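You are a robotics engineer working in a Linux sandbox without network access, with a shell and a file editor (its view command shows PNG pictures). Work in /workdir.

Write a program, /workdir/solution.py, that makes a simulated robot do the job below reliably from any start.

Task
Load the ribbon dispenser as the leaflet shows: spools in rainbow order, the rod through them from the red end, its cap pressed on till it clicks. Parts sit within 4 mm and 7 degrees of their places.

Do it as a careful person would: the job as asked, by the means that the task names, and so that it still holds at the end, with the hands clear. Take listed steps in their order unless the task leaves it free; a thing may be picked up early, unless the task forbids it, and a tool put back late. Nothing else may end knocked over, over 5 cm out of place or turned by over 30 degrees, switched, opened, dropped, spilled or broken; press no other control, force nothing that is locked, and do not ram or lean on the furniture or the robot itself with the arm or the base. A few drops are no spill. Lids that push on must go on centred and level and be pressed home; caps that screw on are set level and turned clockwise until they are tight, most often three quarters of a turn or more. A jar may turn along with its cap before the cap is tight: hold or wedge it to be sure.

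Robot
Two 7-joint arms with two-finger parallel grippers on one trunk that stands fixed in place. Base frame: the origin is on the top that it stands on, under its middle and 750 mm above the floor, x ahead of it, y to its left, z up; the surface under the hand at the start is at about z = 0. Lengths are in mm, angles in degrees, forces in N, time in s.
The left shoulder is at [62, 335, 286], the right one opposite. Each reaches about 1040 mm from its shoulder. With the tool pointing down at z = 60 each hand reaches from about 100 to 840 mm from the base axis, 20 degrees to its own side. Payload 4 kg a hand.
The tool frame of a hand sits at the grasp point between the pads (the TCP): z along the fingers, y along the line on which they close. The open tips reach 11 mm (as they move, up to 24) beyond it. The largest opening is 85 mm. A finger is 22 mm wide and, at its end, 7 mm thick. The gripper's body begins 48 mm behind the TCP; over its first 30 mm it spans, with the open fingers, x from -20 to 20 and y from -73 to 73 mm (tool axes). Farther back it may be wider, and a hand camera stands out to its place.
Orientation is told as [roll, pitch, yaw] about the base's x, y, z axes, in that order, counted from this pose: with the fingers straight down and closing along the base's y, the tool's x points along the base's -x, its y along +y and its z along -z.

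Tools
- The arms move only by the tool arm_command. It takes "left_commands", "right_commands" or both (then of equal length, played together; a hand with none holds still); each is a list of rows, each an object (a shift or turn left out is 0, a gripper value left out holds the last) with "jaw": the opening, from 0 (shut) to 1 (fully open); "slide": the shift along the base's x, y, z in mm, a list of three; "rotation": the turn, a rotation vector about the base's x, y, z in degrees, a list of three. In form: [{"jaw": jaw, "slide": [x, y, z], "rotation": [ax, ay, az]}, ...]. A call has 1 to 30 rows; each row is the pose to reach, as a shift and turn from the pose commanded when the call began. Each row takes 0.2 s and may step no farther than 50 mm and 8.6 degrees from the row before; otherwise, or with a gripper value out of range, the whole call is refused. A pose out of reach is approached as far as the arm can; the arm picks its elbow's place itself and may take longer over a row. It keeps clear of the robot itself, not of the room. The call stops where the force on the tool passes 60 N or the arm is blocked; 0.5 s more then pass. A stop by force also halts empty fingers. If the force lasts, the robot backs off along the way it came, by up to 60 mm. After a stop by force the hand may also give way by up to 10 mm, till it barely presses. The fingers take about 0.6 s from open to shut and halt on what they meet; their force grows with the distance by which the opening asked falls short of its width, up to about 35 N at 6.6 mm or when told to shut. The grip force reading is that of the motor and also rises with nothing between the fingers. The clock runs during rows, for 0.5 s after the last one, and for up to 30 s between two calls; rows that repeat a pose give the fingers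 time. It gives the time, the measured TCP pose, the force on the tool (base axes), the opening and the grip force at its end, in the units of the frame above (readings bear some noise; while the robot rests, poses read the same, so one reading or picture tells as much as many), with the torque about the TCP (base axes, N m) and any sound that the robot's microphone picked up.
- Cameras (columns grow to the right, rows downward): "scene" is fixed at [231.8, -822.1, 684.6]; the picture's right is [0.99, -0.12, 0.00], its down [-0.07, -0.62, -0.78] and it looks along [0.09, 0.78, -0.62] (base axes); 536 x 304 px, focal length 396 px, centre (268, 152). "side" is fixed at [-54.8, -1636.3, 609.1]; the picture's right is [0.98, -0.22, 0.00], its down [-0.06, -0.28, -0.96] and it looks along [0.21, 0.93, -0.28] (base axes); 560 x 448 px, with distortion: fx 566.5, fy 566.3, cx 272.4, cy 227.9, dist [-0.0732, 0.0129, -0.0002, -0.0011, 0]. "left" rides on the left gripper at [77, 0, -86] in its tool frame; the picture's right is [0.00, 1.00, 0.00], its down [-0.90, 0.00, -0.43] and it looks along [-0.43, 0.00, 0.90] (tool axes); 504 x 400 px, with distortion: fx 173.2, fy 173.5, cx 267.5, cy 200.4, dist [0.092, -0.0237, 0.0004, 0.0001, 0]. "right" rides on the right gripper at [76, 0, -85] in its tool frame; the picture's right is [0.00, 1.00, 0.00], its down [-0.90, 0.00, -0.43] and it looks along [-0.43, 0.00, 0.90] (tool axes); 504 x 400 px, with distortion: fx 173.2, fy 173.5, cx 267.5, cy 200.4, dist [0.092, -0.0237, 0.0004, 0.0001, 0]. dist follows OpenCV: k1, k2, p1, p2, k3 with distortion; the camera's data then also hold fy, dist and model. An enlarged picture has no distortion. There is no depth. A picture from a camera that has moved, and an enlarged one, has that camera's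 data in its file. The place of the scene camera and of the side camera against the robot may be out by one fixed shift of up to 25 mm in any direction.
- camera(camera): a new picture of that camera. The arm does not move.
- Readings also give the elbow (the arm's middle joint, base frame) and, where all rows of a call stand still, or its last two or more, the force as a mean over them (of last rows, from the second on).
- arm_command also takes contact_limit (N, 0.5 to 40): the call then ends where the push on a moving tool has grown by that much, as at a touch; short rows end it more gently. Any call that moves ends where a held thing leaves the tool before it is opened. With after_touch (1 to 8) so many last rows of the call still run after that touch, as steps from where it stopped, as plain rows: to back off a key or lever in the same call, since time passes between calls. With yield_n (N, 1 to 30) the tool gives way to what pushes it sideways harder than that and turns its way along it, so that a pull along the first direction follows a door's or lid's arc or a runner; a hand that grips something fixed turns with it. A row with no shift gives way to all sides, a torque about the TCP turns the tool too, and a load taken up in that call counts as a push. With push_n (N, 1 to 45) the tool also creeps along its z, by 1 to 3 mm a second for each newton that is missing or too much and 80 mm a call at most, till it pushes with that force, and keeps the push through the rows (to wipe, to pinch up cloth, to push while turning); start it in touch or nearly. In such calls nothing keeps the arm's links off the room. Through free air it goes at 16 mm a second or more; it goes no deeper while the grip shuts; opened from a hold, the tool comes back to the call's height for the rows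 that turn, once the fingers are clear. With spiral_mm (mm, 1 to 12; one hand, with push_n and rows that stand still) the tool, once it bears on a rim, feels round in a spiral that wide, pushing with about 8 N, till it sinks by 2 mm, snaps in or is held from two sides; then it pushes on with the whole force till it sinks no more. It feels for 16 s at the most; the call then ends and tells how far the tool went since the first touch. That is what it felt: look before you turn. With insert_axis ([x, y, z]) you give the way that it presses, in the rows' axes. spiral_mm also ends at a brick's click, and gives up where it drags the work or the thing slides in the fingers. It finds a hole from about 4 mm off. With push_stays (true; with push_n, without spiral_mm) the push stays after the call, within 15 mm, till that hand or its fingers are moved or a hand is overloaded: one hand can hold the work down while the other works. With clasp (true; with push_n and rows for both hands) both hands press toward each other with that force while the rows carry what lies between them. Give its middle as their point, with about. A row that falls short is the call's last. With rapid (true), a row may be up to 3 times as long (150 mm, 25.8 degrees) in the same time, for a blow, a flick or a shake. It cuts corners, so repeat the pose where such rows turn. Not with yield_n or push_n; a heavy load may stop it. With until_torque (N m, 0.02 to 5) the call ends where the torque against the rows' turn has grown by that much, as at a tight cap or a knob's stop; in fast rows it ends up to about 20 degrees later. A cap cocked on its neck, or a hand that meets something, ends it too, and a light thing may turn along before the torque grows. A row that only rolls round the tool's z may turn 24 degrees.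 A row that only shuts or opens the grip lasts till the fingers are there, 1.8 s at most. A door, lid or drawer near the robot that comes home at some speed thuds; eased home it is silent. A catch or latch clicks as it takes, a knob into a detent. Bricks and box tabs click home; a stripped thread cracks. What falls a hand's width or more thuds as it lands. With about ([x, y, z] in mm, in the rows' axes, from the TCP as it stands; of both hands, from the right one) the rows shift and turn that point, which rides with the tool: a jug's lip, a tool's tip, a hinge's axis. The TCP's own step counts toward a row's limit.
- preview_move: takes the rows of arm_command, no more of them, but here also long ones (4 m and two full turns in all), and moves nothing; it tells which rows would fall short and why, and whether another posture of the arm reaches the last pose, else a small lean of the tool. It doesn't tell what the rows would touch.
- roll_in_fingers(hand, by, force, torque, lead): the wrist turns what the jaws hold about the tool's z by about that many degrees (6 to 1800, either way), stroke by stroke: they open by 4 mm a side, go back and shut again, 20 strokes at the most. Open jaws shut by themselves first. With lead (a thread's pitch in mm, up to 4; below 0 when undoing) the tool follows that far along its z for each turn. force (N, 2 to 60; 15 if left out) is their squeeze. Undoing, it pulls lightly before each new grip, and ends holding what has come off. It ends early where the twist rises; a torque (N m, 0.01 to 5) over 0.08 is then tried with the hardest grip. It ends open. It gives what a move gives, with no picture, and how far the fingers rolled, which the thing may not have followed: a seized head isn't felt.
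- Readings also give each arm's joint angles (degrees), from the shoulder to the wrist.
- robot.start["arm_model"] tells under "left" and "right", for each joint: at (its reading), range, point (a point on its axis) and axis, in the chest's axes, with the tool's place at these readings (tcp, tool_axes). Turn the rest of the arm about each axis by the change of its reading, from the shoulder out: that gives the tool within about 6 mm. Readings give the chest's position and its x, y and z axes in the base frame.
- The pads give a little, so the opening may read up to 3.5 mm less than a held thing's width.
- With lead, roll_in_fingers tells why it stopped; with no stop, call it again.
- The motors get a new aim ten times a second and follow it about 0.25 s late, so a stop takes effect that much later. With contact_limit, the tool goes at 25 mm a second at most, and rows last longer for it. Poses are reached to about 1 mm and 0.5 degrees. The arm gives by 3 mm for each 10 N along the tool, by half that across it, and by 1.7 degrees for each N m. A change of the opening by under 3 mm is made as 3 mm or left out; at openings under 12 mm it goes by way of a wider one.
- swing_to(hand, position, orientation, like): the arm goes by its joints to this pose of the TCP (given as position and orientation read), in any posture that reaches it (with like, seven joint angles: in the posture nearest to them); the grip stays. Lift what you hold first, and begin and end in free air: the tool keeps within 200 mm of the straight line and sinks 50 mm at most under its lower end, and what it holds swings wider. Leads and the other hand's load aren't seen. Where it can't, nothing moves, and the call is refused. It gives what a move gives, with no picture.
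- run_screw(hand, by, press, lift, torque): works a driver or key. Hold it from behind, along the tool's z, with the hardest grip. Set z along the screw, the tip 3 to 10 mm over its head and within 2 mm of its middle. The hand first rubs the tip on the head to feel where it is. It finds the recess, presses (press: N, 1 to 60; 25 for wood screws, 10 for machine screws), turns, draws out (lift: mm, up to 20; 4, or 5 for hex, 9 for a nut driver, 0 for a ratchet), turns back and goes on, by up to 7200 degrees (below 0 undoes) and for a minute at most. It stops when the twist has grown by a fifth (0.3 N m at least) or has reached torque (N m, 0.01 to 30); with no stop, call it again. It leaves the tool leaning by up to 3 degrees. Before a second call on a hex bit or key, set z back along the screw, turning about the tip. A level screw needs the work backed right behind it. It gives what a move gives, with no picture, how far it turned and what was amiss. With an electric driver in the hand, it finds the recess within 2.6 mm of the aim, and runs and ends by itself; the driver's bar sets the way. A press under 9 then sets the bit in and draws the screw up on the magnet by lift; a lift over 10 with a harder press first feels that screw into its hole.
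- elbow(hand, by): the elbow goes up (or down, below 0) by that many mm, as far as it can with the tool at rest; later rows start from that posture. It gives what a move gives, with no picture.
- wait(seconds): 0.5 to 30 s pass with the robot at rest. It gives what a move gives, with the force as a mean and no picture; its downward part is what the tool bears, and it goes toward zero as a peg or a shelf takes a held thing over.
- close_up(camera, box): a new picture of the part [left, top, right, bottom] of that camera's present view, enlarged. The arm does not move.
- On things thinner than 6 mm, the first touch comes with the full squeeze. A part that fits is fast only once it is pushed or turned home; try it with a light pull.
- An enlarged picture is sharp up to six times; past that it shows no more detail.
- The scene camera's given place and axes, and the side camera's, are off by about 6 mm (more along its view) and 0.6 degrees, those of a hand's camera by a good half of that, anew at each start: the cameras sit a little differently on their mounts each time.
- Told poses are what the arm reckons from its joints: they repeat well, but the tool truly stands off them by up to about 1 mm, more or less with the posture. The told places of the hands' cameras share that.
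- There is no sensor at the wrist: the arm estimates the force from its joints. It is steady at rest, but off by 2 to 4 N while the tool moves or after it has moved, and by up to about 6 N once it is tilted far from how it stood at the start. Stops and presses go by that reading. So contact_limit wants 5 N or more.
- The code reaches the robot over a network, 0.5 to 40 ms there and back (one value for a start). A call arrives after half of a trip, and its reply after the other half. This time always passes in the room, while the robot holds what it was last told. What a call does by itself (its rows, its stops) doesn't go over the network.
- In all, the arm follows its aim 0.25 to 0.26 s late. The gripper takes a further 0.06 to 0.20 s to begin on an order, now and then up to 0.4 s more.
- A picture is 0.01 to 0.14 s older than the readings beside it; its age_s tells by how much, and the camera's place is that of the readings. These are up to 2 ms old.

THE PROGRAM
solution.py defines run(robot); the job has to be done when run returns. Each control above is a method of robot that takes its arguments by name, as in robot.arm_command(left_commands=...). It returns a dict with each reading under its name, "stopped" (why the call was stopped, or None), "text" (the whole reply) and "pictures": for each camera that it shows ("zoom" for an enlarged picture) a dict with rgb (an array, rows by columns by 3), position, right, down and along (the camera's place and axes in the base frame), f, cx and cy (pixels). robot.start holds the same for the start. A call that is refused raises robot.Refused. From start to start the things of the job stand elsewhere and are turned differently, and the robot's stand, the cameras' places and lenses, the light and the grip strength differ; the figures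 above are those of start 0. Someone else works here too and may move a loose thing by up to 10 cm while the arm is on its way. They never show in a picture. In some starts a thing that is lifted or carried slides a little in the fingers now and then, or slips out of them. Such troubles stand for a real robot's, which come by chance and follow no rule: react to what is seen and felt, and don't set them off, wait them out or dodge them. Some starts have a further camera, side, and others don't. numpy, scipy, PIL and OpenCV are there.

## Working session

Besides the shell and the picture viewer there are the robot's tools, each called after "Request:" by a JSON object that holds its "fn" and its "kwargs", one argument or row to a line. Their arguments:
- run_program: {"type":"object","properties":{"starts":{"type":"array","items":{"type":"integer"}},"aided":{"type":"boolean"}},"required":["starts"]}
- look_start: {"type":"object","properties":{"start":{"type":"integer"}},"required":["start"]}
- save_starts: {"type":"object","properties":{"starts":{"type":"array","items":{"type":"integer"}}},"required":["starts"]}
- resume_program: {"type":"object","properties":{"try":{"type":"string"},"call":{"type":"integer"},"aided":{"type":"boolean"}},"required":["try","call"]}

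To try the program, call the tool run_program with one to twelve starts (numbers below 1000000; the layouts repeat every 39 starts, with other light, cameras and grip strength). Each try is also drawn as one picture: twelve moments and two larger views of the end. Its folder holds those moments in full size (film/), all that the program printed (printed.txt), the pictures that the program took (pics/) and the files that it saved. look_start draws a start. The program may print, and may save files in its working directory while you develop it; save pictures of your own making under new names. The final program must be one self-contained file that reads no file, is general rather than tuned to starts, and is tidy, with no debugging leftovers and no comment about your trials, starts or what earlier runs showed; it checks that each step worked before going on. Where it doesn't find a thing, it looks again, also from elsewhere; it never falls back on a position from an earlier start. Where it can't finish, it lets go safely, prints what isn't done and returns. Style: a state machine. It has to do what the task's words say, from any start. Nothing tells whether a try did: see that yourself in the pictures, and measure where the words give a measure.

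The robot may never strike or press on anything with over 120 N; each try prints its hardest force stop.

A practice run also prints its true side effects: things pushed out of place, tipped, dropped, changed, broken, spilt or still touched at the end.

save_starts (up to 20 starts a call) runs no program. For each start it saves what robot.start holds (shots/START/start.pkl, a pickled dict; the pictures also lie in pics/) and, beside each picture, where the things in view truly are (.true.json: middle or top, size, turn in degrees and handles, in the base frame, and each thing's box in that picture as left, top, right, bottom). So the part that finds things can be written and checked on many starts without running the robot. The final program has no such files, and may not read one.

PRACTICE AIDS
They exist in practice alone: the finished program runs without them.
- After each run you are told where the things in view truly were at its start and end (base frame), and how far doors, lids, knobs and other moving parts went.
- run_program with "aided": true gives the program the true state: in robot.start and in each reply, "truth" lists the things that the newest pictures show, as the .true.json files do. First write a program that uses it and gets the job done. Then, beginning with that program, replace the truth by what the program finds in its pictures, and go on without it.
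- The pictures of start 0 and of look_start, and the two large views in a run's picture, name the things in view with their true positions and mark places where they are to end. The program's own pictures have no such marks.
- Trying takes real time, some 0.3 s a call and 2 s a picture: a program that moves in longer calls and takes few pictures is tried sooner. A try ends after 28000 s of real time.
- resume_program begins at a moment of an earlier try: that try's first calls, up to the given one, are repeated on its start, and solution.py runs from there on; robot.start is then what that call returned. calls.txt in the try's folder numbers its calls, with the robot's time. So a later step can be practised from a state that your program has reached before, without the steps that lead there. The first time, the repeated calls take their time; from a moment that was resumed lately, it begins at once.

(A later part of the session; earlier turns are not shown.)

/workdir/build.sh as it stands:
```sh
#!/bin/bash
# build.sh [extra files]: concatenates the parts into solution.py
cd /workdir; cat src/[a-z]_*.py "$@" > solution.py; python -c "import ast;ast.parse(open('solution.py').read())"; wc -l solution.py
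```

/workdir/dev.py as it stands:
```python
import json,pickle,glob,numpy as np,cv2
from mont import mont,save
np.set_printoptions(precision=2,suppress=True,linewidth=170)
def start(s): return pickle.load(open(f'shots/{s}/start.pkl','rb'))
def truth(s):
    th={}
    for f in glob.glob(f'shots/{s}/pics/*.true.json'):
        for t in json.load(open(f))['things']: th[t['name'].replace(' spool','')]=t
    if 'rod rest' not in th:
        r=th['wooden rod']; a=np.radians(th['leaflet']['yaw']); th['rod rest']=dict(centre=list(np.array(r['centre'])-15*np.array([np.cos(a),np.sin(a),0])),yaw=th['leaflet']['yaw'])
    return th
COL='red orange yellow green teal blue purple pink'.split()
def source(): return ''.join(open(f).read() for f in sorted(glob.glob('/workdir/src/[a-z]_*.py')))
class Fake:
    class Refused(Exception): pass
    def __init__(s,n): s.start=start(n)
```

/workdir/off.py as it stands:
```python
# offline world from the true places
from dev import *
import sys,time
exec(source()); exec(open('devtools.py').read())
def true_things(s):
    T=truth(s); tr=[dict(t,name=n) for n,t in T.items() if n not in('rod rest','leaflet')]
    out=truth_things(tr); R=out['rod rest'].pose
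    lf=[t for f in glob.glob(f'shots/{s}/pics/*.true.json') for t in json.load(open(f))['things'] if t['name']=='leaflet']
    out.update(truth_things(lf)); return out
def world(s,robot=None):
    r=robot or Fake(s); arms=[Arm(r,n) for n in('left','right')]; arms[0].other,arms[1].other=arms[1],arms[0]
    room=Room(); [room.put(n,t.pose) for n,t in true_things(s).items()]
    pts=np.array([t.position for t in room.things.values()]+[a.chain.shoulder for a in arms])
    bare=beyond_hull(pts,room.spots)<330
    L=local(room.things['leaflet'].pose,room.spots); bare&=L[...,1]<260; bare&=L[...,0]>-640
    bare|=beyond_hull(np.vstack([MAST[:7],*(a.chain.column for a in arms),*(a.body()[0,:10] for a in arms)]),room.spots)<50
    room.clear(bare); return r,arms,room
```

View /workdir/runs/025_start210/film.png

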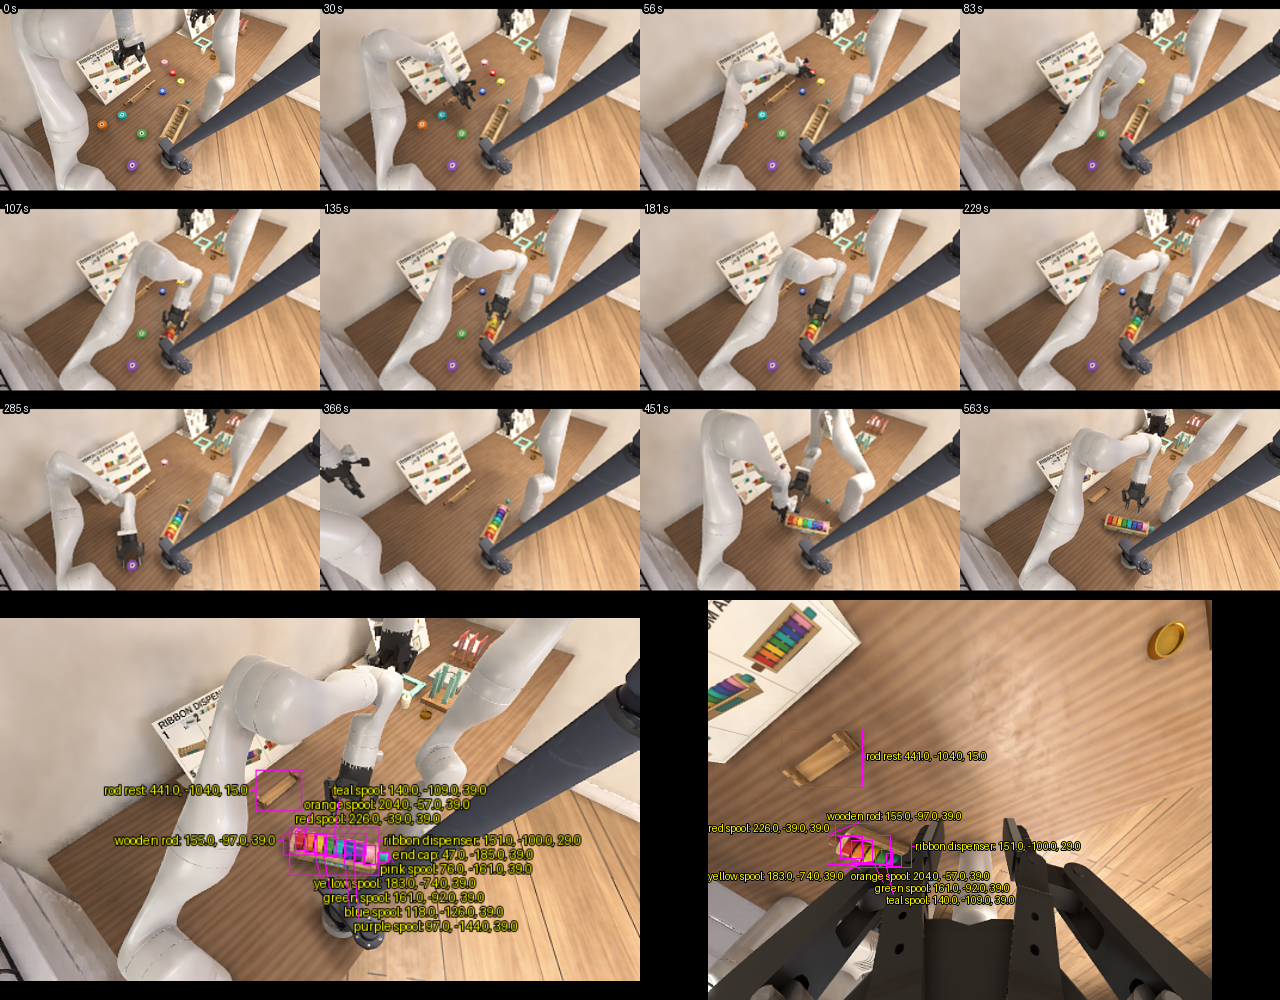

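```bash
cd /workdir; grep -n "HOMES\b" src/a_shapes.py | head; grep -n -A6 "^HOMES" src/a_shapes.py; cat > tmp/end025.py <<'E'
import numpy as np
# dispenser x,y,turn ; then red..pink, rod, cap: x,y,z,turn
D={
200:((326,-14,-77),[(305,79,39,-167),(311,52,39,-167),(317,26,39,-167),(323,-1,39,-167),(329,-28,39,-167),(335,-55,39,13),(341,-82,39,-167),(348,-109,39,-167),(324,-9,39,-167),(355,-145,39,-167)]),
201:((259,-69,-78),[(239,25,39,12),(245,-3,39,12),(250,-29,39,-168),(256,-56,39,-168),(262,-83,39,-168),(267,-110,40,-168),(273,-137,39,-168),(279,-165,39,-168),(258,-64,39,-168),(286,-201,39,-168)]),
202:((328,-140,-77),[(307,-46,39,13),(313,-73,39,-167),(319,-100,39,13),(325,-126,39,-167),(331,-154,39,-167),(337,-180,39,-167),(343,-206,39,13),(349,-234,39,-167),(327,-135,39,-168),(357,-271,39,12)]),
203:((325,-54,-77),[(303,39,39,13),(309,12,39,-167),(315,-14,39,13),(322,-41,39,-167),(328,-68,39,13),(334,-94,39,13),(341,-121,39,-167),(347,-148,39,13),(323,-49,39,-167),(355,-185,39,-167)]),
204:((169,-34,-131),[(232,38,39,139),(214,18,39,-41),(196,-3,39,139),(178,-24,39,-41),(159,-44,39,-41),(142,-64,39,-41),(123,-86,39,139),(104,-107,39,139),(172,-30,39,-41),(80,-135,39,-41)]),
205:((312,-162,-71),[(281,-71,39,-161),(290,-97,39,-161),(299,-123,39,19),(308,-149,39,-161),(317,-175,40,-161),(326,-201,39,19),(335,-228,39,19),(345,-254,39,-161),(310,-157,39,-161),(356,-289,39,19)]),
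206:((329,-100,98),[(342,-195,39,-172),(338,-168,39,-172),(335,-141,39,-172),(331,-114,39,8),(327,-86,39,8),(323,-58,39,8),(319,-31,39,-172),(316,-4,39,8),(330,-106,39,-172),(311,32,39,-172)]),
207:((150,-98,-140),[(224,-37,39,-50),(203,-54,39,130),(181,-72,40,130),(160,-90,39,-50),(139,-107,39,-50),(118,-125,39,-50),(96,-142,39,-50),(75,-160,39,-50),(153,-94,39,130),(46,-183,39,130)]),
208:((331,-69,-79),[(313,25,39,-169),(318,-2,40,11),(323,-29,39,-169),(329,-56,39,-169),(334,-82,39,11),(339,-109,39,-169),(344,-136,39,-169),(350,-164,39,11),(331,-63,39,-169),(357,-200,39,11)]),
209:((323,-142,-79),[(305,-48,39,-169),(310,-75,39,11),(315,-102,39,-169),(321,-129,39,11),(326,-156,39,-169),(331,-183,39,11),(337,-210,40,11),(342,-238,39,-169),(322,-137,39,-169),(349,-274,39,11)]),
210:((151,-100,-141),[(226,-39,39,-51),(204,-57,39,-51),(183,-74,39,-51),(161,-92,39,129),(140,-109,39,-51),(118,-126,39,-51),(97,-144,39,129),(76,-161,39,-51),(155,-97,39,129),(47,-185,39,129)]),
211:((337,-74,-74),[(311,19,39,-164),(319,-8,39,16),(326,-34,39,-164),(334,-61,39,-164),(341,-87,39,-164),(348,-114,39,-164),(356,-141,39,16),(363,-167,39,-164),(335,-69,39,-164),(373,-203,39,-165)]),
}
for s,((x,y,t),P) in D.items():
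    P=np.array(P,float); a=np.radians(t); u=np.array([np.cos(a),np.sin(a)]); v=np.array([-u[1],u[0]])
    d=P[:,:2]-(x,y); al=d@u; ac=d@v
    slot=(np.arange(8)-3.5)*27.5
    tw=(P[:,3]-t+90+90)%180-90
    print(s,"spool max off %.1f"%np.hypot(al[:8]-slot,np.hypot(ac[:8],P[:8,2]-39)).max(),"rod %.1f %.1f"%(al[8],ac[8]),"cap %.1f %.1f"%(al[9],ac[9]),"rod->cap %.1f"%(al[9]-al[8]),"turn",np.abs(tw).max())
E
python tmp/end025.py; sed -n 1,75p src/a_shapes.py
```

```text
237:HOMES = {"rod": aimed((-END_OUTSIDE - KNOB_HALF, 0, HOLE_HEIGHT), X, Z),
237:HOMES = {"rod": aimed((-END_OUTSIDE - KNOB_HALF, 0, HOLE_HEIGHT), X, Z),
238-         "cap": aimed((END_OUTSIDE + CAP_HALF, 0, HOLE_HEIGHT), X, Z),
239-         **{name: aimed((x, 0, SEAT_HEIGHT), X, Z) for name, x in zip(RAINBOW, SLOTS)}}
240-
241-
242-class Thing:
243-    def __init__(self, name, pose):
200 spool max off 1.3 rod -5.3 -0.8 cap 134.2 -1.2 rod->cap 139.5 turn 0.0
201 spool max off 1.9 rod -5.1 0.1 cap 134.7 -1.0 rod->cap 139.8 turn 0.0
202 spool max off 1.1 rod -5.1 0.2 cap 134.2 -1.2 rod->cap 139.3 turn 1.0
203 spool max off 1.1 rod -5.3 -0.8 cap 134.4 -0.2 rod->cap 139.7 turn 0.0
204 spool max off 1.9 rod -5.0 -0.4 cap 134.6 -0.9 rod->cap 139.6 turn 0.0
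205 spool max off 1.9 rod -5.4 -0.3 cap 134.4 0.3 rod->cap 139.8 turn 0.0
206 spool max off 1.2 rod -6.1 -0.2 cap 133.2 -0.5 rod->cap 139.3 turn 0.0
207 spool max off 1.3 rod -4.9 -1.1 cap 134.3 -1.7 rod->cap 139.2 turn 0.0
208 spool max off 1.1 rod -5.9 1.1 cap 133.6 0.5 rod->cap 139.4 turn 0.0
209 spool max off 1.6 rod -5.1 -0.0 cap 134.5 0.3 rod->cap 139.6 turn 0.0
210 spool max off 0.9 rod -5.0 0.2 cap 134.3 0.6 rod->cap 139.3 turn 0.0
211 spool max off 1.0 rod -5.4 -0.5 cap 133.9 -1.0 rod->cap 139.3 turn 1.0
"""Loads the ribbon dispenser: eight spools in rainbow order, the rod, then its cap.

The hand cameras find and measure every part by fitting its outline. A planner with
a model of both arms picks the grasps, postures and paths. Job is the state machine.
Lengths are in mm, angles in degrees, poses are 4 x 4 matrices in the base frame.
"""
from collections import Counter, namedtuple
from contextlib import suppress
from copy import copy
from functools import cached_property, lru_cache
from itertools import product

import cv2
import numpy as np
from scipy import ndimage
from scipy.optimize import least_squares
from scipy.sparse.csgraph import dijkstra
from scipy.spatial import ConvexHull
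from scipy.spatial.distance import cdist
from scipy.spatial.transform import Rotation

RAINBOW = ("red", "orange", "yellow", "green", "teal", "blue", "purple", "pink")
X, Y, Z = np.eye(3)


class Setback(Exception):
    """A step did not work out; the state machine looks again and retries."""


class NoWay(Setback):
    """The arms cannot get to where a step needs them."""


# ------------------------------------------------------------------ geometry

def unit(vectors):
    return vectors / np.maximum(np.linalg.norm(vectors, axis=-1, keepdims=True), 1e-9)


def turn(degrees):
    """The rotation matrix of a rotation vector."""
    return Rotation.from_rotvec(degrees, degrees=True).as_matrix()


def make_pose(position=(0, 0, 0), rotation=np.eye(3)):
    pose = np.tile(np.eye(4), (*np.shape(position)[:-1], 1, 1))
    pose[..., :3, :3], pose[..., :3, 3] = rotation, position
    return pose


def aimed(position, axis, hint=X):
    """A pose whose z lies along the axis and whose x is as near the hint as can be."""
    z = unit(np.asarray(axis, float))
    side = np.cross(z, hint)
    y = unit(side if np.linalg.norm(side) > 1e-3 else np.cross(z, np.roll(hint, 1)))
    return make_pose(position, np.column_stack([np.cross(y, z), y, z]))


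def shifted(pose, by):
    moved = np.array(pose)
    moved[..., :3, 3] += by
    return moved


def placed(pose, points):
    """Points of a frame, or of a stack of frames, told in the outer frame."""
    return np.asarray(points) @ np.swapaxes(pose[..., :3, :3], -1, -2) + pose[..., None, :3, 3]


def local(pose, points):
    return (np.asarray(points) - pose[:3, 3]) @ pose[:3, :3]


def difference(start, end):
    """The shift and the rotation vector that lead from one pose to another."""
```

```bash
cd /workdir; cat src/g_tactics.py | sed -n 150,313p; grep -n -A32 "def reach_both" src/e_planner.py; grep -n -A22 "def part_arms" src/e_planner.py
```

```text
        return max(5.0, WALL_HEIGHT + 4 - (hand[:, 2] - hand[:, 3]).min(), *(floors - pads[:, 2]))

    def seatings(self, arm, load):
        routes = []
        for tool, cost in holds(load, self.room.home(load.name), 10):
            rise = self.release_rise(tool, load)
            if rise < HIGHEST_RISE:
                routes.append(route_by(tool, HOVER * Z, rise * Z, cost=cost, load=load))
        return self.planner.options(arm, routes, jaws(load, LOOSEN_BY), self.room.others(load.name))

    def rod_fits(self, pose, *ignored):
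        rod = placed_balls(pose, ROD.filling)[None]
        return self.room.gaps(rod, self.room.others("rod", *ignored), MAST)[:, 1:].min() > 2

    def threadings(self, arm, load):
        home = self.room.home("rod")
        back = -ROD_TRAVEL * home[:3, 2]
        routes = [route_by(tool, back + 45 * Z, back, 0, HOVER * upward(tool),
                           cost=cost + crossing(arm, shifted(home, back)), load=load)
                  for tool, cost in holds(load, home, 50)
                  if self.rod_fits(shifted(home, back), "dispenser")]
        return self.planner.options(arm, routes, jaws(load, OPEN_BY), self.room.others("rod"))

    def pressings(self, arm, load, other_balls=None):
        home = self.room.home("cap")
        back = CAP_TRAVEL * home[:3, 2]
        extra = crossing(arm, home) + crossing(arm.other, self.room.home("rod"))
        routes = [route_by(tool, back + HOVER * Z, back, 0, cost=cost + extra, load=load)
                  for tool, cost in holds(load, home, 50)]
        return self.planner.options(arm, routes, jaws(load, OPEN_BY),
                                    self.room.others("cap", "rod"), other_balls)

    def cappings(self, arm, load):
        """Pairs of options, for pressing the cap on and for holding the knob meanwhile."""
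        pairs = []
        if self.pressings(arm, load):
            for brace in self.picks(arm.other, grasps("rod"), self.room.home("rod"))[::4]:
                postures = np.array([brace.posture, brace.last])
                body = arm.other.body(postures, jaws(brace.route.load, OPEN_BY)).reshape(-1, 4)
                pairs += [(press._replace(cost=press.cost + brace.cost), brace)
                          for press in self.pressings(arm, load, body)[:1]]
                if len(pairs) == 3:
                    break
        return sorted(pairs, key=lambda pair: pair[0].cost)

    def fittings(self, arm, load):
        if load.name == "cap":
            return [press for press, _ in self.cappings(arm, load)]
        return self.threadings(arm, load) if load.name == "rod" else self.seatings(arm, load)

    def fetchings(self, name):
        """Options for taking a part; those that cannot bring it home in one go cost more."""
        options, pose = [], self.room.things[name].pose
        for arm, ways in product(self.arms, makeshifts(name)):
            options += dearer(self.picks(arm, ways, pose), 2 * HARD)
        for arm, grasp in product(self.arms, grasps(name)):
            picks = self.picks(arm, [grasp], pose)
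            if picks:
                fittings = self.fittings(arm, grasp.load)
                for pick in picks:
                    onward = [fit.cost + travel(pick.posture, fit.posture) for fit in fittings]
                    options += dearer([pick], min([*onward, HARD + EASY]))
        return best_first(options)

    def free_spots(self):
        """Places with room round them, the nearest to the middle of the arms' reach first."""
        spots = lattice(range(120, 640, 65), range(-390, 391, 65), (0,))
        gaps = self.room.gaps(np.pad(spots + 20 * Z, ((0, 0), (0, 1)))[:, None],
                              self.room.others(), MAST)
        spots = spots[(gaps[:, 1:].min(axis=1) >= 50) & (self.room.overhang(spots) < 0)]
        return spots[np.argsort(np.linalg.norm(spots - 330 * X, axis=1))]

    def set_downs(self, arm, for_good=False):
        """Options for laying a load down, if need be where it can be taken anew and fitted."""
        name, best, least = arm.load.name, [], np.inf
        takers = [(taker, [Grasp(grasp.load, grasp.cost + fit.cost) for grasp in grasps(name)
                           for fit in self.fittings(taker, grasp.load)[:1]])
                  for taker in self.arms if not for_good]
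        enough = EASY + min((way.cost for _, ways in takers for way in ways), default=np.inf)
        rows = zip(*(resting(name, spot) for spot in self.free_spots()[:16]))
        poses = [pose for row in rows for pose in row if name != "rod" or self.rod_fits(pose)]
        for drop in (1, 8, 18):
            for rank, pose in enumerate(poses):
                options = self.picks(arm, [Grasp(arm.load, 0)], shifted(pose, drop * Z))
                onward = min((pick.cost for taker, ways in takers if options and ways
                              for pick in self.picks(taker, ways, pose)), default=10 * HARD)
                if options and onward < least:
                    best, least = options, onward
                if least < enough + rank / 5:
                    break
            if best:
                break
        return best

    def effort(self, site, steps):
        """The cost of these steps with the dispenser at a site; infinite if one can't be done."""
        future, total = Tactics(self.room.imagined(), self.arms), 0.0
        future.room.put("dispenser", site)
        for name in steps:
            least = np.inf
            for grasp, arm in product(grasps(name), self.arms):
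                if least > EASY:
                    options = dearer(future.fittings(arm, grasp.load), grasp.cost)
                    least = min([least, *(option.cost for option in options)])
            total += least
            if np.isinf(total):
                break
            future.room.fit(name, HOMES[name])
        return total

    def sites(self):
        """Free places for the dispenser: near, and with both ends in easy reach, first."""
        now = self.room.things["dispenser"].pose
        spots = lattice(range(150, 601, 25), range(-300, 301, 25), (0,))
        yaws = np.arange(-90, 91, 15)
        sites = np.concatenate([make_pose(spots, turn(yaw * Z) @ now[:3, :3]) for yaw in yaws])
        space = np.vstack([DISPENSER.filling, balls(lattice((-160, 160, 190), (0,), (60,)), 35),
                           balls(lattice(range(-420, -160, 30), (0,), (50,)), 10)])
        gaps = self.room.gaps(placed_balls(sites, space),
                              self.room.others("dispenser", *self.room.fitted),
                              np.vstack([MAST, *(arm.chain.column for arm in self.arms)]))
        ends = placed(sites, [-400 * X, -135 * X, 150 * X])
        strain = [(((np.linalg.norm(ends[..., :2] - np.array(
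            [arm.chain.shoulder, arm.chain.shoulder, arm.other.chain.shoulder])[:, :2], axis=2)
            - 480) / 200) ** 4).sum(axis=1) for arm in self.arms]
        costs = (np.min(strain, axis=0) + np.linalg.norm(sites[:, :3, 3] - now[:3, 3], axis=1) / 80
                 + np.abs(yaws).repeat(len(spots)) / 40 + np.exp(-gaps[:, 1:] / 25).sum(axis=1))
        free = (gaps[:, 1:].min(axis=1) > 8) & (self.room.overhang(sites[:, :3, 3]) < 0)
        return sites[free][np.argsort(costs[free])]

    def carryings(self, site):
        """Options for taking the dispenser by its width and carrying it level to a site."""
        now, options = self.room.things["dispenser"].pose, []
        things = self.room.others("dispenser", *self.room.fitted)
        for lift in (15 * Z, 50 * Z):
            way = [now, shifted(now, lift), shifted(site, lift), site]
            stops = stops_along([Route(way, 0, None)], 14)[0]
            gaps = self.room.gaps(placed_balls(stops, DISPENSER.filling), things,
                                  np.vstack([MAST, *(arm.chain.column for arm in self.arms)]))
            if np.all(gaps >= np.minimum(np.minimum(gaps[0], gaps[-1]) - 3, 8)):
                way = np.array([shifted(now, HOVER * Z), *way, shifted(site, HOVER * Z)])
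                routes = [Route(way @ np.linalg.inv(grasp.load.pose), grasp.cost, grasp.load)
                          for grasp in grasps("dispenser")]
                for arm in self.arms:
                    options += self.planner.options(arm, routes, hand_filling(FULL_GAP), things)
                break
        return best_first(options)

    def relocations(self, steps, effort):
        """Options for carrying the dispenser to where the steps take less than this effort."""
        tried, options = [self.room.things["dispenser"].pose], []
        for site in self.sites():
            if all(distance(site, other) + 3 * angle(site[:3, 0], other[:3, 0]) > 60
                   for other in tried):
                tried.append(site)
                carryings = self.carryings(site)
                there = self.effort(site, steps) if carryings else np.inf
                if there < effort:
                    options += dearer(carryings[:5], 2 * there + len(tried) / 4)
                if len(tried) > (25 if options else 50) or (options and there < EASY * len(steps)):
                    break
        return best_first(options)


376:    def reach_both(self, first, second):
377-        """Leads both arms to their options, in an order that fences neither of them in."""
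378-        for one, other in ((first, second), (second, first)):
379-            one.arm.claim = other.arm.claim = None
380-            with suppress(NoWay):
381-                for option in (one, other):
382-                    self.reach([option])
383-                    option.arm.claim = option.arm.body()[0]
384-                return
385-        raise NoWay("the arms are in each other's way")
386-
387-
348:    def part_arms(self):
349-        """Takes the arms out of the shared space and well away from each other."""
350-        for arm in self.arms * 2:
351-            self.make_way(arm, np.vstack([arm.other.body()[0] + (0, 0, 0, 60),
352-                                          *self.shared_space()]))
353-
354-    def reach(self, options):
355-        """Leads an arm to the start of the best option that it can get to, and returns that."""
356-        tried = []
357-        for option in options:
358-            arm = option.arm
359-            if len(tried) == 8:
360-                break
361-            if any(arm is old.arm and travel(old.posture, option.posture) < 0.4 for old in tried):
362-                continue
363-            tried.append(option)
364-            path = self.path(arm, option.posture, self.robot_around(arm))
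365-            if path is None:
366-                continue
367-            path = [*path, option.last]
368-            postures = np.vstack([self.between(a, b)[::-3] for a, b in zip(path, path[1:])])
369-            swept = arm.body(postures).reshape(-1, 4)
370-            for space in (self.shared_space(), []):
```

```bash
cd /workdir; cat src/e_planner.py | sed -n 150,387p
```

```text
    for a, b in zip(keys, keys[1:]):
        shift = b[:, :3, 3] - a[:, :3, 3]
        rotation = Rotation.from_matrix(b[:, :3, :3] @ a[:, :3, :3].swapaxes(1, 2))
        twist = rotation.as_rotvec(degrees=True)
        count = int(np.linalg.norm(np.hstack([shift, 3 * twist]), axis=1).max() / spacing) + 1
        stops += [make_pose(a[:, :3, 3] + shift * share, turn(twist * share) @ a[:, :3, :3])
                  for share in (np.arange(count) + 1) / count]
    return np.stack(stops, axis=1)


class Planner:
    """Chooses postures for routes, and leads the arms there without touching anything."""
    BERTHS = 22.0, 9.0  # how far a path keeps from things: by choice, and at the least

    def __init__(self, room, arms):
        self.room, self.arms, self.rng = room, arms, np.random.default_rng(0)
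        self.trodden = {arm: arm.posture[None] for arm in arms}  # postures on the latest paths

    @staticmethod
    def robot_around(arm, other_balls=None):
        """The balls of the robot that an arm has to keep clear of."""
        parts = MAST, arm.other.chain.column, arm.other.claim, other_balls
        return np.vstack([part for part in parts if part is not None])

    def options(self, arm, routes, filling, things, other_balls=None):
        """The routes that a hand of this filling can go, each in its best postures, best first."""
        if not routes:
            return []
        around = self.robot_around(arm, other_balls)
        hands = placed_balls(stops_along(routes, 14), filling)
        gaps = self.room.gaps(hands.reshape(len(routes), -1, 4), things,
                              np.vstack([around, arm.chain.column]))
        costs = ([route.cost for route in routes] + 3 * np.exp(-gaps[:, 1:3] / 30).sum(axis=1)
                 + 4 * np.exp(-gaps[:, 3:].clip(-9) / 6).sum(axis=1))
        free = np.flatnonzero(gaps.min(axis=1) > 0.3)
        if not len(free):
            return []
        stops = stops_along([routes[i] for i in free], 60)
        index, swivel, postures = arm.chain.solve(stops[:, 0])
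        strain, first = np.zeros(len(index)), None
        for k in range(stops.shape[1]):
            if not len(index):
                return []
            postures, fine = arm.chain.follow(postures, stops[index, k])
            first = postures if first is None else first
            leeway = arm.chain.leeway(postures)
            links = arm.chain.link_balls(arm.chain.forward(postures)[1])
            gaps = self.room.gaps(links, things, around).clip(-9)
            straight = np.abs(postures[:, 1::2])
            strain = np.maximum(strain, 4 * np.exp(-leeway.clip(0) / 10).sum(axis=1)
                                + 3 * np.exp(-straight / 12).sum(axis=1)
                                + 3 * np.exp(-gaps[:, :3] / 30).sum(axis=1))
            fine &= (leeway.min(axis=1) > 7) & (gaps.min(axis=1) > 5) & (straight[:, 1] > 15)
            index, swivel, postures, first, strain = (
                part[fine] for part in (index, swivel, postures, first, strain))
        total = costs[free[index]] + strain + (swivel / 45) ** 2
        return [Option(total[i], arm, routes[free[index[i]]], first[i], postures[i])
                for i in np.argsort(total + travel(arm.posture, first))[:40]]

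    def hazard(self, arm, tools):
        """How badly an arm's load might fall from these poses: from high up, or off the table."""
        if not arm.load:
            return np.zeros(len(tools))
        places = placed(tools @ arm.load.pose, arm.load.shape.corners).mean(axis=1)
        return (self.room.overhang(places) - 40).clip(0) + 0.3 * (places[:, 2] - 220).clip(0)

    def errands(self, arm, routes, other_balls=None):
        """Options for an arm just as it is, with whatever it holds."""
        if arm.load and routes:
            hazards = self.hazard(arm, np.array([route.poses[-1] for route in routes]))
            routes = [route._replace(cost=route.cost + 8 + hazard / 6)
                      for route, hazard in zip(routes, hazards)]
        return self.options(arm, routes, arm.filling(), self.room.others(), other_balls)

    def gaps(self, arm, postures, around):
        """The gaps of a whole arm in each posture, the last one to the arm itself."""
        body = arm.body(postures)
        upper, hand = body[:, :5], body[:, 14:]
        apart = np.linalg.norm(upper[:, :, None, :3] - hand[:, None, :, :3], axis=3)
        own = (apart - hand[:, None, :, 3] - LINK_RADIUS).min(axis=(1, 2))
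        own = np.minimum(own, ball_gaps(body[:, 7:], arm.chain.column))
        return np.column_stack([self.room.gaps(body, self.room.others(), around), own])

    @staticmethod
    def between(start, end):
        return np.linspace(start, end, int(np.abs(end - start).max() / 2.5) + 3)

    def waypoints(self, arm, ends):
        """Postures that a path may lead through: above either end, strewn between, or trodden."""
        poses = arm.chain.forward(ends)[0]
        points, raised = [], ends
        for rise in range(50, 251, 50):
            raised, fine = arm.chain.follow(raised, shifted(poses, rise * Z))
            points.append(raised[fine])
        anchors = np.vstack([ends, *points])
        picks = anchors[self.rng.integers(len(anchors), size=(2, 240))]
        share = self.rng.uniform(size=(240, 7))
        noise = self.rng.normal(size=(240, 7)) * self.rng.uniform(3, 40, (240, 1))
        strewn = picks[0] * share + picks[1] * (1 - share) + noise
        points = np.vstack([*points, strewn, self.trodden[arm]])
        return points[(arm.chain.leeway(points).min(axis=1) > 9) & (points[:, 3] > 20)]

    def path(self, arm, goal, around):
        """Postures that lead to the goal by straight lines of the joints, or None."""
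        paths = (self.path_with(berth, arm, goal, around) for berth in self.BERTHS)
        return next((path for path in paths if path is not None), None)

    def path_with(self, berth, arm, goal, around):
        """The shortest way over the waypoints; only the lines that it would use are checked."""
        ends = np.array([arm.posture, goal])
        end_gaps, end_tools = self.gaps(arm, ends, around), arm.chain.forward(ends)[0]
        end_hazard = self.hazard(arm, end_tools).max()

        def tolls(postures):
            """Infinite where the arm is too near to something, and nearer than at the ends."""
            tools = arm.chain.forward(postures)[0]
            away = cdist(tools[:, :3, 3], end_tools[:, :3, 3])
            needed = (end_gaps - 4 + 0.12 * away[..., None]).min(axis=1).clip(None, berth)
            free = np.all(self.gaps(arm, postures, around) >= needed, axis=1)
            return np.where(free, (self.hazard(arm, tools) - end_hazard).clip(0), np.inf)

        if end_gaps[1, 2] < 0:
            return None
        if tolls(self.between(*ends)).max() < 25:
            return ends
        points = np.vstack([ends, self.waypoints(arm, ends)])
        point_tolls = np.append([0, 0], tolls(points[2:]))
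        points, point_tolls = points[point_tolls < np.inf], point_tolls[point_tolls < np.inf]
        extra = point_tolls + 0.1 * (arm.chain.forward(points)[0][:, 2, 3] - 250).clip(0)
        lengths = (cdist(points, points, "chebyshev") + 0.3 * cdist(points, points) + 25
                   + extra + extra[:, None])
        checked, best, least = set(), None, np.inf
        for _ in range(250):
            reached, before = dijkstra(lengths, indices=1, return_predecessors=True)
            if reached[0] > least - 20 or before[0] < 0:
                break
            chain = [0]
            while chain[-1] != 1:
                chain.append(before[chain[-1]])
            for a, b in zip(chain, chain[1:]):
                if (a, b) not in checked:
                    checked |= {(a, b), (b, a)}
                    toll = 2 * tolls(self.between(points[a], points[b])).max()
                    lengths[a, b] = lengths[b, a] = lengths[a, b] + toll
                if np.isinf(lengths[a, b]):
                    break
            length = lengths[chain[:-1], chain[1:]].sum()
            if length < least:
                best, least = points[chain], length
        if best is not None:
            self.trodden[arm] = np.vstack([self.trodden[arm][-40:], best[1:-1]])
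        return best

    def swing(self, arm, start, end):
        """Swings along one line of a path; in parts, if the tool would stray or the arm refuses."""
        places = arm.chain.forward(self.between(start, end))[0][:, :3, 3]
        stray = np.linalg.norm(places - np.linspace(places[0], places[-1], len(places)), axis=1)
        short = np.abs(end - start).max() < 20
        if short or (stray.max() < 130 and places[:, 2].min() > places[[0, -1], 2].min() - 25):
            try:
                reply = arm.swing(end)
            except arm.robot.Refused:
                reply = arm.glide(arm.chain.forward(end[None])[0][0]) if short else None
            if reply:
                if reply["stopped"]:
                    raise Setback(reply["stopped"])
                return
        self.swing(arm, start, (start + end) / 2)
        self.swing(arm, (start + end) / 2, end)

    def lead(self, arm, goal):
        """Leads an arm to a posture around the other arm; tells whether there was a way."""
        path = self.path(arm, goal, self.robot_around(arm, arm.other.body()[0]))
        for start, end in zip(path, path[1:]) if path is not None else ():
            if np.abs(end - start).max() > 0.5:
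                self.swing(arm, start, end)
        return path is not None

    def make_way(self, arm, swept):
        """Takes an arm out of the space that the other one is about to sweep."""
        if arm.claim is not None or ball_gaps(arm.body(), swept)[0] > 50:
            return
        foot, routes = arm.chain.shoulder * (1, 1, 0), []
        for out, (reach, height, lean), roll in product(
                circle(1, 0, 18), ((300, 200, 0), (300, 330, 0), (220, 280, -0.4), (420, 330, 0)),
                (-90, 0, 90)):
            pose = aimed(foot + out * reach + height * Z, out * lean - Z, turn(roll * Z) @ out)
            routes.append(route_by(pose, cost=angle(out, X + 0.6 * unit(foot)) / 20))
        for rest in self.errands(arm, routes, swept)[::4]:
            if self.lead(arm, rest.posture):
                return

    def shared_space(self):
        """The balls of the space over the dispenser, where an idle arm would fence the other in."""
        space = balls(lattice((-120, 0, 120), (0,), (80, 200)), 90)
        return [placed_balls(thing.pose, space) for thing in self.room.others()
                if thing.name == "dispenser"]

    def part_arms(self):
        """Takes the arms out of the shared space and well away from each other."""
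        for arm in self.arms * 2:
            self.make_way(arm, np.vstack([arm.other.body()[0] + (0, 0, 0, 60),
                                          *self.shared_space()]))

    def reach(self, options):
        """Leads an arm to the start of the best option that it can get to, and returns that."""
        tried = []
        for option in options:
            arm = option.arm
            if len(tried) == 8:
                break
            if any(arm is old.arm and travel(old.posture, option.posture) < 0.4 for old in tried):
                continue
            tried.append(option)
            path = self.path(arm, option.posture, self.robot_around(arm))
            if path is None:
                continue
            path = [*path, option.last]
            postures = np.vstack([self.between(a, b)[::-3] for a, b in zip(path, path[1:])])
            swept = arm.body(postures).reshape(-1, 4)
            for space in (self.shared_space(), []):
                self.make_way(arm.other, np.vstack([swept[swept[:, 3] > 14], *space]))
            if self.lead(arm, option.posture):
                return option
        raise NoWay("no arm has a free way there")

    def reach_both(self, first, second):
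        """Leads both arms to their options, in an order that fences neither of them in."""
        for one, other in ((first, second), (second, first)):
            one.arm.claim = other.arm.claim = None
            with suppress(NoWay):
                for option in (one, other):
                    self.reach([option])
                    option.arm.claim = option.arm.body()[0]
                return
        raise NoWay("the arms are in each other's way")
```

```bash
cd /workdir; cat sim.py; cat simall.sh; cat py; cat rp.py; cat x_log.py; tail -75 runs/025_start207/calls.txt | cut -c1-110 | awk 'NR%3==0'
```

```text
# kinematic simulation of the whole job with perfect eyes: sim.py starts...
from off import *
import traceback
VERB='-v' in sys.argv
class Kin(Fake):
    def reply(s):
        o=dict(stopped=None,text='',heard='snap')
        for a in s.job.arms:
            p=a.chain.forward(s.q[a.name][None])[0][0]
            o.update({a.name+'_position':p[:3,3],a.name+'_orientation':Rotation.from_matrix(p[:3,:3]@TOOL_DOWN).as_euler('xyz',degrees=True),a.name+'_joint angles':s.q[a.name],a.name+'_force':np.zeros(3),a.name+'_finger_gap':s.g[a.name]})
        return o
    def swing_to(s,hand,position,orientation,like):
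        s.t+=2+np.abs(s.q[hand]-like).max()/40; s.q[hand]=np.array(like); return s.reply()
    def arm_command(s,**k):
        for a in s.job.arms:
            rows=k.get(a.name+'_commands')
            if not rows: continue
            p0=a.chain.forward(s.q[a.name][None])[0][0]; s.t+=.5+.2*len(rows)
            for r in rows:
                p=moved_by(p0,np.array([*r.get('slide',(0,0,0)),*r.get('rotation',(0,0,0))],float))
                s.q[a.name]=a.chain.follow(s.q[a.name][None],p[None],6)[0][0].clip(*a.chain.limits)
                if 'jaw' in r: s.g[a.name]=r['jaw']*85 or {'brace':24,'relocate':80}.get(s.state,WIDTHS[s.job.part])
        return s.reply()
def look(s,arm):
    p=copy(s.first[arm.name]); p.told=arm.pose@arm.mount; s.album=[*s.album[-5:],p]; s.confirmed=set(s.room.things)
    for n in list(s.room.lost): s.room.put(n,s.room.things[n].pose)
    return p
Eyes.look=look; Eyes.refer=lambda s,p:p; Eyes.close_up=lambda s,arm,*a:look(s,arm); Eyes.at_home=lambda *a:True; Eyes.rides_high=lambda *a:False
Eyes.measure_load=lambda *a:None; Eyes.measure_held_rod=lambda *a:None; Job.survey=lambda s:s.decide
def wrapstate(name):
    g=getattr(Job,name)
    def f(s):
        s.robot.state=name; s.robot.log.append(name+':'+str(s.part)[:3]); t=time.time()
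        try: return g(s)
        finally:
            if name in('aim','brace') and s.holder: s.robot.log.append(f'[{s.holder.name} {angle(s.holder.load.axis,Z):.0f}]')
            if VERB: print(name,s.part,'%.1fs'%(time.time()-t),[a.pose[:3,3] for a in s.arms])
    f.__name__=name; setattr(Job,name,f)
for n in 'search find_label inspect fetch set_down relocate seat aim thread brace press recover untangle give_up finish'.split(): wrapstate(n)
def make(n,skip=False):
    r=Kin(n); job=Job(r); r.job=job; r.q={a.name:a.posture for a in job.arms}; r.g=dict(left=85,right=85); r.t=0; r.log=[]
    room=world(n)[2]; job.room.__dict__.update(room.__dict__); job.eyes.label_votes=5
    if skip:
        for s in RAINBOW: job.room.fit(s,HOMES[s])
    return r,job
if __name__=='__main__':
    import io,contextlib
    for n in [int(a) for a in sys.argv[1:] if a.isdigit()]:
        r,job=make(n,'-s' in sys.argv); t=time.time(); out=io.StringIO()
        try:
            with contextlib.redirect_stdout(sys.stdout if VERB else out): job.run()
        except Exception: traceback.print_exc()
        odd=[x for x in r.log if x.split(':')[0] not in('fetch','seat','inspect','thread','finish','aim','brace','press')]
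        print(n,'t=%d cpu=%d'%(r.t,time.time()-t),' '.join(odd[:7]),'|',dict(Counter(l for l in out.getvalue().split('\n') if l and not l.startswith('Done'))) or '',flush=True)
export OMP_NUM_THREADS=1 OPENBLAS_NUM_THREADS=1; cd /workdir
(./py sim.py $1 $(seq 0 2 38) > tmp/s0.txt 2>&1 &  ./py sim.py $1 $(seq 1 2 38) > tmp/s1.txt 2>&1; wait); sort -n tmp/s0.txt tmp/s1.txt > tmp/s.txt
grep -E "recover|untangle|set_down|relocate|Error|cpu=[0-9]{3}" tmp/s.txt | cut -c1-230; wc -l < tmp/s.txt
#!/bin/bash
cd /workdir; PYTHONPATH=/workdir:$PYTHONPATH exec python "$@"
# offline access to a recorded run
from dev import *
import re,sys,time
exec(source()); exec(open('devtools.py').read())
class Rec:
    def __init__(s,run):
        P=pickle.load(open(f'runs/{run}/calls.pkl','rb')); s.start=P[0][1]; s.snaps=[c for c in P if c[0]=='snap']
        s.calls={}; n=0
        for c in P[1:]:
            if c[0] in('snap','refused'): continue
            n+=1
            s.calls[n]=c
        s.job=Job(s); s.arms=s.job.arms; s.eyes=s.job.eyes; s.room=s.job.room
    class Refused(Exception): pass
    def truth(s,n):
        T=truth_things(s.start.get('truth',[]))
        for k,c in s.calls.items():
            if k<=n: T.update(truth_things(c[2].get('truth',[])))
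        return T
    def restore(s,n):
        c=([c for c in s.snaps if c[1]<=n] or s.snaps[:1])[-1]
        s.room.stood=[np.zeros(3)]+[p[:3,3] for p in s.snaps[0][3].values()]; _restore(s.job,c); s.at(n)
    def at(s,n):
        for k in sorted(s.calls):
            if k<=n and 'left_position' in s.calls[k][2]: s.arms[0].take_in(s.calls[k][2])
    def pic(s,n):
        k,a,o=s.calls[n]; s.at(n); arm=s.arms[a['camera']=='right']
        return Picture(o['pictures']['zoom' if k=='close_up' else a['camera']],arm.lens,s.eyes.robot_balls())
    def looks(s): return [n for n,c in s.calls.items() if c[0]=='camera']
def overlay(p,things,covers=(),k=2,extra=None):
    im=cv2.resize(p.rgb,None,fx=k,fy=k,interpolation=cv2.INTER_CUBIC)
    for t in things:
        for q in traced(p,t,freedoms([X]),covers)[0]: cv2.circle(im,tuple(int(round(v)) for v in (q+.5)*k-.5),1,(0,255,255),-1)
    for q in (p.project(extra) if extra is not None else ()): cv2.circle(im,tuple(int(round(v)) for v in (q+.5)*k-.5),1,(255,0,255),-1)
    return im


# ---- dev only: logging
import pickle as _pk, time as _time, traceback as _tb, functools as _ft
np.set_printoptions(precision=1,suppress=True,linewidth=200)
_L=open('log.txt','w'); _S=dict(t=0,n=0,truth={},pic=None); _P=[]
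def _log(*a): print(f"{_S['t']:6.1f} #{_S['n']}",*a,file=_L,flush=True)
class _Proxy:
    def __init__(s,r): s.r=r; s.start=r.start; s.Refused=r.Refused; _S['truth']=truth_things(r.start.get('truth',[])); _P.append(('start',r.start))
    def __getattr__(s,k):
        def f(**a):
            try: o=getattr(s.r,k)(**a)
            except s.Refused as e: _log('REFUSED',k,str(e)[:200]); _P.append(('refused',_S['n'],a)); raise
            _S['n']+=1; _S['t']=o.get('time_s',_S['t'])
            if 'truth' in o: _S['truth'].update(truth_things(o['truth'])); _S['raw']=o['truth']
            extra=[l for l in o['text'].split('\n') if any(w in l.lower() for w in('sound','click','thud','heard','slid','slip'))]
            if o['stopped'] or extra: _log('   !',k,(o['stopped'] or '')[:70],[e[:150] for e in extra],[np.array(o[h+'_force']) for h in('left','right')])
            _P.append((k,a,o)); return o
        return f
def _err(name,pose):
    t=_S['truth'].get(name)
    if t is None: return ''
    k=0 if name=='dispenser' else 2
    return f"{(pose[:3,3]-t.position)}{angle(pose[:3,k],t.pose[:3,k]):.1f}"
def _wrap(cls,name,after):
    g=getattr(cls,name)
    @_ft.wraps(g)
    def f(s,*a,**k):
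        r=g(s,*a,**k); after(s,r,*a); return r
    setattr(cls,name,f)
def _state(name):
    g=getattr(Job,name)
    @_ft.wraps(g)
    def f(s):
        if name not in('decide','arrange'): _log('STATE',name,s.part)
        if name not in('decide','survey','relocate'): _P.append(('snap',_S['n'],s.part,{n:t.pose for n,t in s.room.things.items()},dict(s.room.fitted),s.room.bare.copy(),[a.lens.__dict__.copy() for a in s.arms],dict(state=name,lost=set(s.room.lost),stood=list(s.room.stood),loads=[a.load and (a.load.name,a.load.pose) for a in s.arms],claims=[a.claim for a in s.arms],votes=s.eyes.label_votes,sightings=[tuple(x) for x in s.eyes.sightings],moves=dict(s.eyes.moves),inspected=set(s.inspected))))
        try: return g(s)
        except Setback as e: _log('SETBACK',e); raise
    setattr(Job,name,f)
for _n in [n for n in 'survey decide arrange search find_label inspect fetch set_down relocate seat aim thread brace press recover untangle study give_up finish'.split() if hasattr(Job,n)]: _state(_n)
_fo=fit_outline; _F=[]
def fit_outline(*a,**k):
    r=_fo(*a,**k); _S['fit']=r; _F.append((a[1],round(r.quality,2),r.count)); del _F[:-30]; return r
_wrap(Eyes,'notice',lambda s,r,p:_log('  look',' '.join(f"{n[:3]}:{distance(s.room.things[n].pose,_S['truth'][n].pose) if n in _S['truth'] else 0:.1f}" for n in sorted(s.confirmed)),'| lost',sorted(s.room.lost),'votes %.1f'%s.label_votes,'leaf'*('leaflet' in s.room.things)))
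_wrap(Eyes,'lose',lambda s,r,n:_log('  LOSE',n,_F[-3:]))
_wrap(Eyes,'refer',lambda s,r,p:_log('  refer',_F[-1],placed(p.correction,s.room.things['dispenser'].position[None])[0]-s.room.things['dispenser'].position))
_ml=Arm.hold
def _hold(s,pose):
    old=s.carried.pose; _ml(s,pose); _log('  hold',_F[-2:],local(s.pose,pose[:3,3])-local(s.pose,old[:3,3]),'%.1f'%angle(old[:3,2],pose[:3,2]))
Arm.hold=_hold
_wrap(Eyes,'at_home',lambda s,r,p,n:r is not None and _log('  home?',n,r,_F[-1],local(s.room.things['dispenser'].pose,_S['fit'].pose[:3,3])-HOMES[n][:3,3]))
_wrap(Planner,'reach',lambda s,r,o:_log('  reach',r.arm.name,'%.1f'%r.cost,r.arm.pose[:3,3],r.arm.pose[:3,2]*10,'dq %.0f'%np.abs(r.arm.posture-r.posture).max()))
_wrap(Arm,'glide',lambda s,r,p,*a:(distance(s.pose,p)>1.2 or np.linalg.norm(difference(s.pose,p)[1])>.6) and _log('  glide off',s.pose[:3,3]-p[:3,3],difference(p,s.pose)[1]))
_wrap(Job,'let_go',lambda s,r,a,*x:0); _lg=Job.let_go
def _let(s,a,*x):
    if s.part=='cap': _log('  let go',a.force)
    _lg(s,a,*x)
Job.let_go=_let
_wrap(Arm,'set_gap',lambda s,r,g:g==0 and _log('  grip %.1f'%s.gap))
def run(robot):
    t=_time.time(); job=None
    try:
        px=_Proxy(robot)
        if '_RES' in globals():
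            px.start,c=_RES; _P[0]=('start',px.start); job=Job(px); job.arms[0].take_in(robot.start); _restore(job,c); _S['n0']=c[1]
            job.survey=getattr(job,c[7]['state'])
        else: job=Job(px)
        job.run()
    except Exception: _tb.print_exc(); _tb.print_exc(file=_L)
    _log('END wall %.0f'%(_time.time()-t),job and [a.lens.offset for a in job.arms]); _L.close()
    print('t=%.0f calls=%d wall=%.0f'%(_S['t'],_S['n'],_time.time()-t)); _pk.dump(_P,open('calls.pkl','wb'))
    import resource; print('peak MB',resource.getrusage(resource.RUSAGE_SELF).ru_maxrss//1024,resource.getrlimit(resource.RLIMIT_AS),resource.getrlimit(resource.RLIMIT_CPU),resource.getrlimit(resource.RLIMIT_DATA))
_wrap(Eyes,'rides_high',lambda s,r,p,n:r and _log('  ! RIDES HIGH',n))
238 426.8 s arm_command
241 436.7 s swing_to
244 443.1 s camera
247 454.5 s camera
250 457.4 s camera
253 462.1 s arm_command
256 497.9 s swing_to
259 503.9 s arm_command
262 507.2 s arm_command
265 511.4 s arm_command
268 515.7 s arm_command
271 518.8 s arm_command
274 535.1 s swing_to
277 537.3 s arm_command
280 542.5 s arm_command
283 562.6 s swing_to
286 571.0 s arm_command
289 574.5 s arm_command
292 576.9 s camera
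295 579.2 s close_up
298 585.0 s arm_command
301 588.5 s arm_command
304 591.8 s arm_command
307 597.5 s swing_to
310 606.0 s camera
```

```bash
cd /workdir; nproc; export OMP_NUM_THREADS=1 OPENBLAS_NUM_THREADS=1; cat off.py | head -50; (./py sim.py -s 9 15 > tmp/s0.txt 2>&1 & ./py sim.py -s 12 -v > tmp/s1.txt 2>&1; wait); cat tmp/s0.txt tmp/s1.txt | cut -c1-220
```

```text
2
# offline world from the true places
from dev import *
import sys,time
exec(source()); exec(open('devtools.py').read())
def true_things(s):
    T=truth(s); tr=[dict(t,name=n) for n,t in T.items() if n not in('rod rest','leaflet')]
    out=truth_things(tr); R=out['rod rest'].pose
    lf=[t for f in glob.glob(f'shots/{s}/pics/*.true.json') for t in json.load(open(f))['things'] if t['name']=='leaflet']
    out.update(truth_things(lf)); return out
def world(s,robot=None):
    r=robot or Fake(s); arms=[Arm(r,n) for n in('left','right')]; arms[0].other,arms[1].other=arms[1],arms[0]
    room=Room(); [room.put(n,t.pose) for n,t in true_things(s).items()]
    pts=np.array([t.position for t in room.things.values()]+[a.chain.shoulder for a in arms])
    bare=beyond_hull(pts,room.spots)<330
    L=local(room.things['leaflet'].pose,room.spots); bare&=L[...,1]<260; bare&=L[...,0]>-640
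    bare|=beyond_hull(np.vstack([MAST[:7],*(a.chain.column for a in arms),*(a.body()[0,:10] for a in arms)]),room.spots)<50
    room.clear(bare); return r,arms,room
9 t=138 cpu=75 [left 90] [right 120] | 
15 t=116 cpu=19 relocate:rod [left 90] [right 135] | 
inspect rod 0.3s [array([ 222.8, -125. ,  107.5]), array([ 412.5, -629.6,  264.2])]
relocate rod 0.2s [array([ 350., -150.,   89.]), array([ 412.5, -629.6,  264.2])]
inspect rod 0.5s [array([480. , 329.8, 330. ]), array([ 355.9, -102.2,  165.1])]
fetch rod 1.0s [array([480. , 329.8, 330. ]), array([419.1,   9.1, 107.1])]
aim rod 1.0s [array([ 480.3, -116.1,  183.5]), array([ 527.4, -521.9,   53. ])]
thread rod 0.1s [array([ 480.3, -116.1,  183.5]), array([ 425.8, -264.1,  117.1])]
fetch cap 3.3s [array([ 334.9, -306.3,   92.1]), array([ 454.9, -473.8,  330. ])]
brace cap 0.9s [array([279.4,  12.5, 112.5]), array([ 412.4, -283.8,   55.8])]
press cap 0.1s [array([324.9,  -8.2, 103.8]), array([ 412.4, -283.8,  120.8])]
inspect None 0.5s [array([480. , 329.8, 330. ]), array([ 358.5, -128.9,  173.5])]
Done: the spools are in rainbow order, the rod is through them and its cap is on.
finish None 0.0s [array([480. , 329.8, 330. ]), array([ 358.5, -128.9,  173.5])]
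12 t=124 cpu=28 relocate:rod [right 90] [left 120] | 
```

```bash
cd /workdir; ./build.sh devtools.py x_log.py; cat lg
```

```text
2658 solution.py
#!/bin/bash
# lg RUN: the notable lines of a log
for r in "$@"; do echo "== $r"; grep -E "SETBACK|LOSE|  ! |STATE (search|find_label|set_down|relocate|give_up|finish)|home\? .* False|Error|END|line [0-9]" /workdir/runs/$r/log.txt | cut -c1-${W:-170} | head -${N:-25}; done
```

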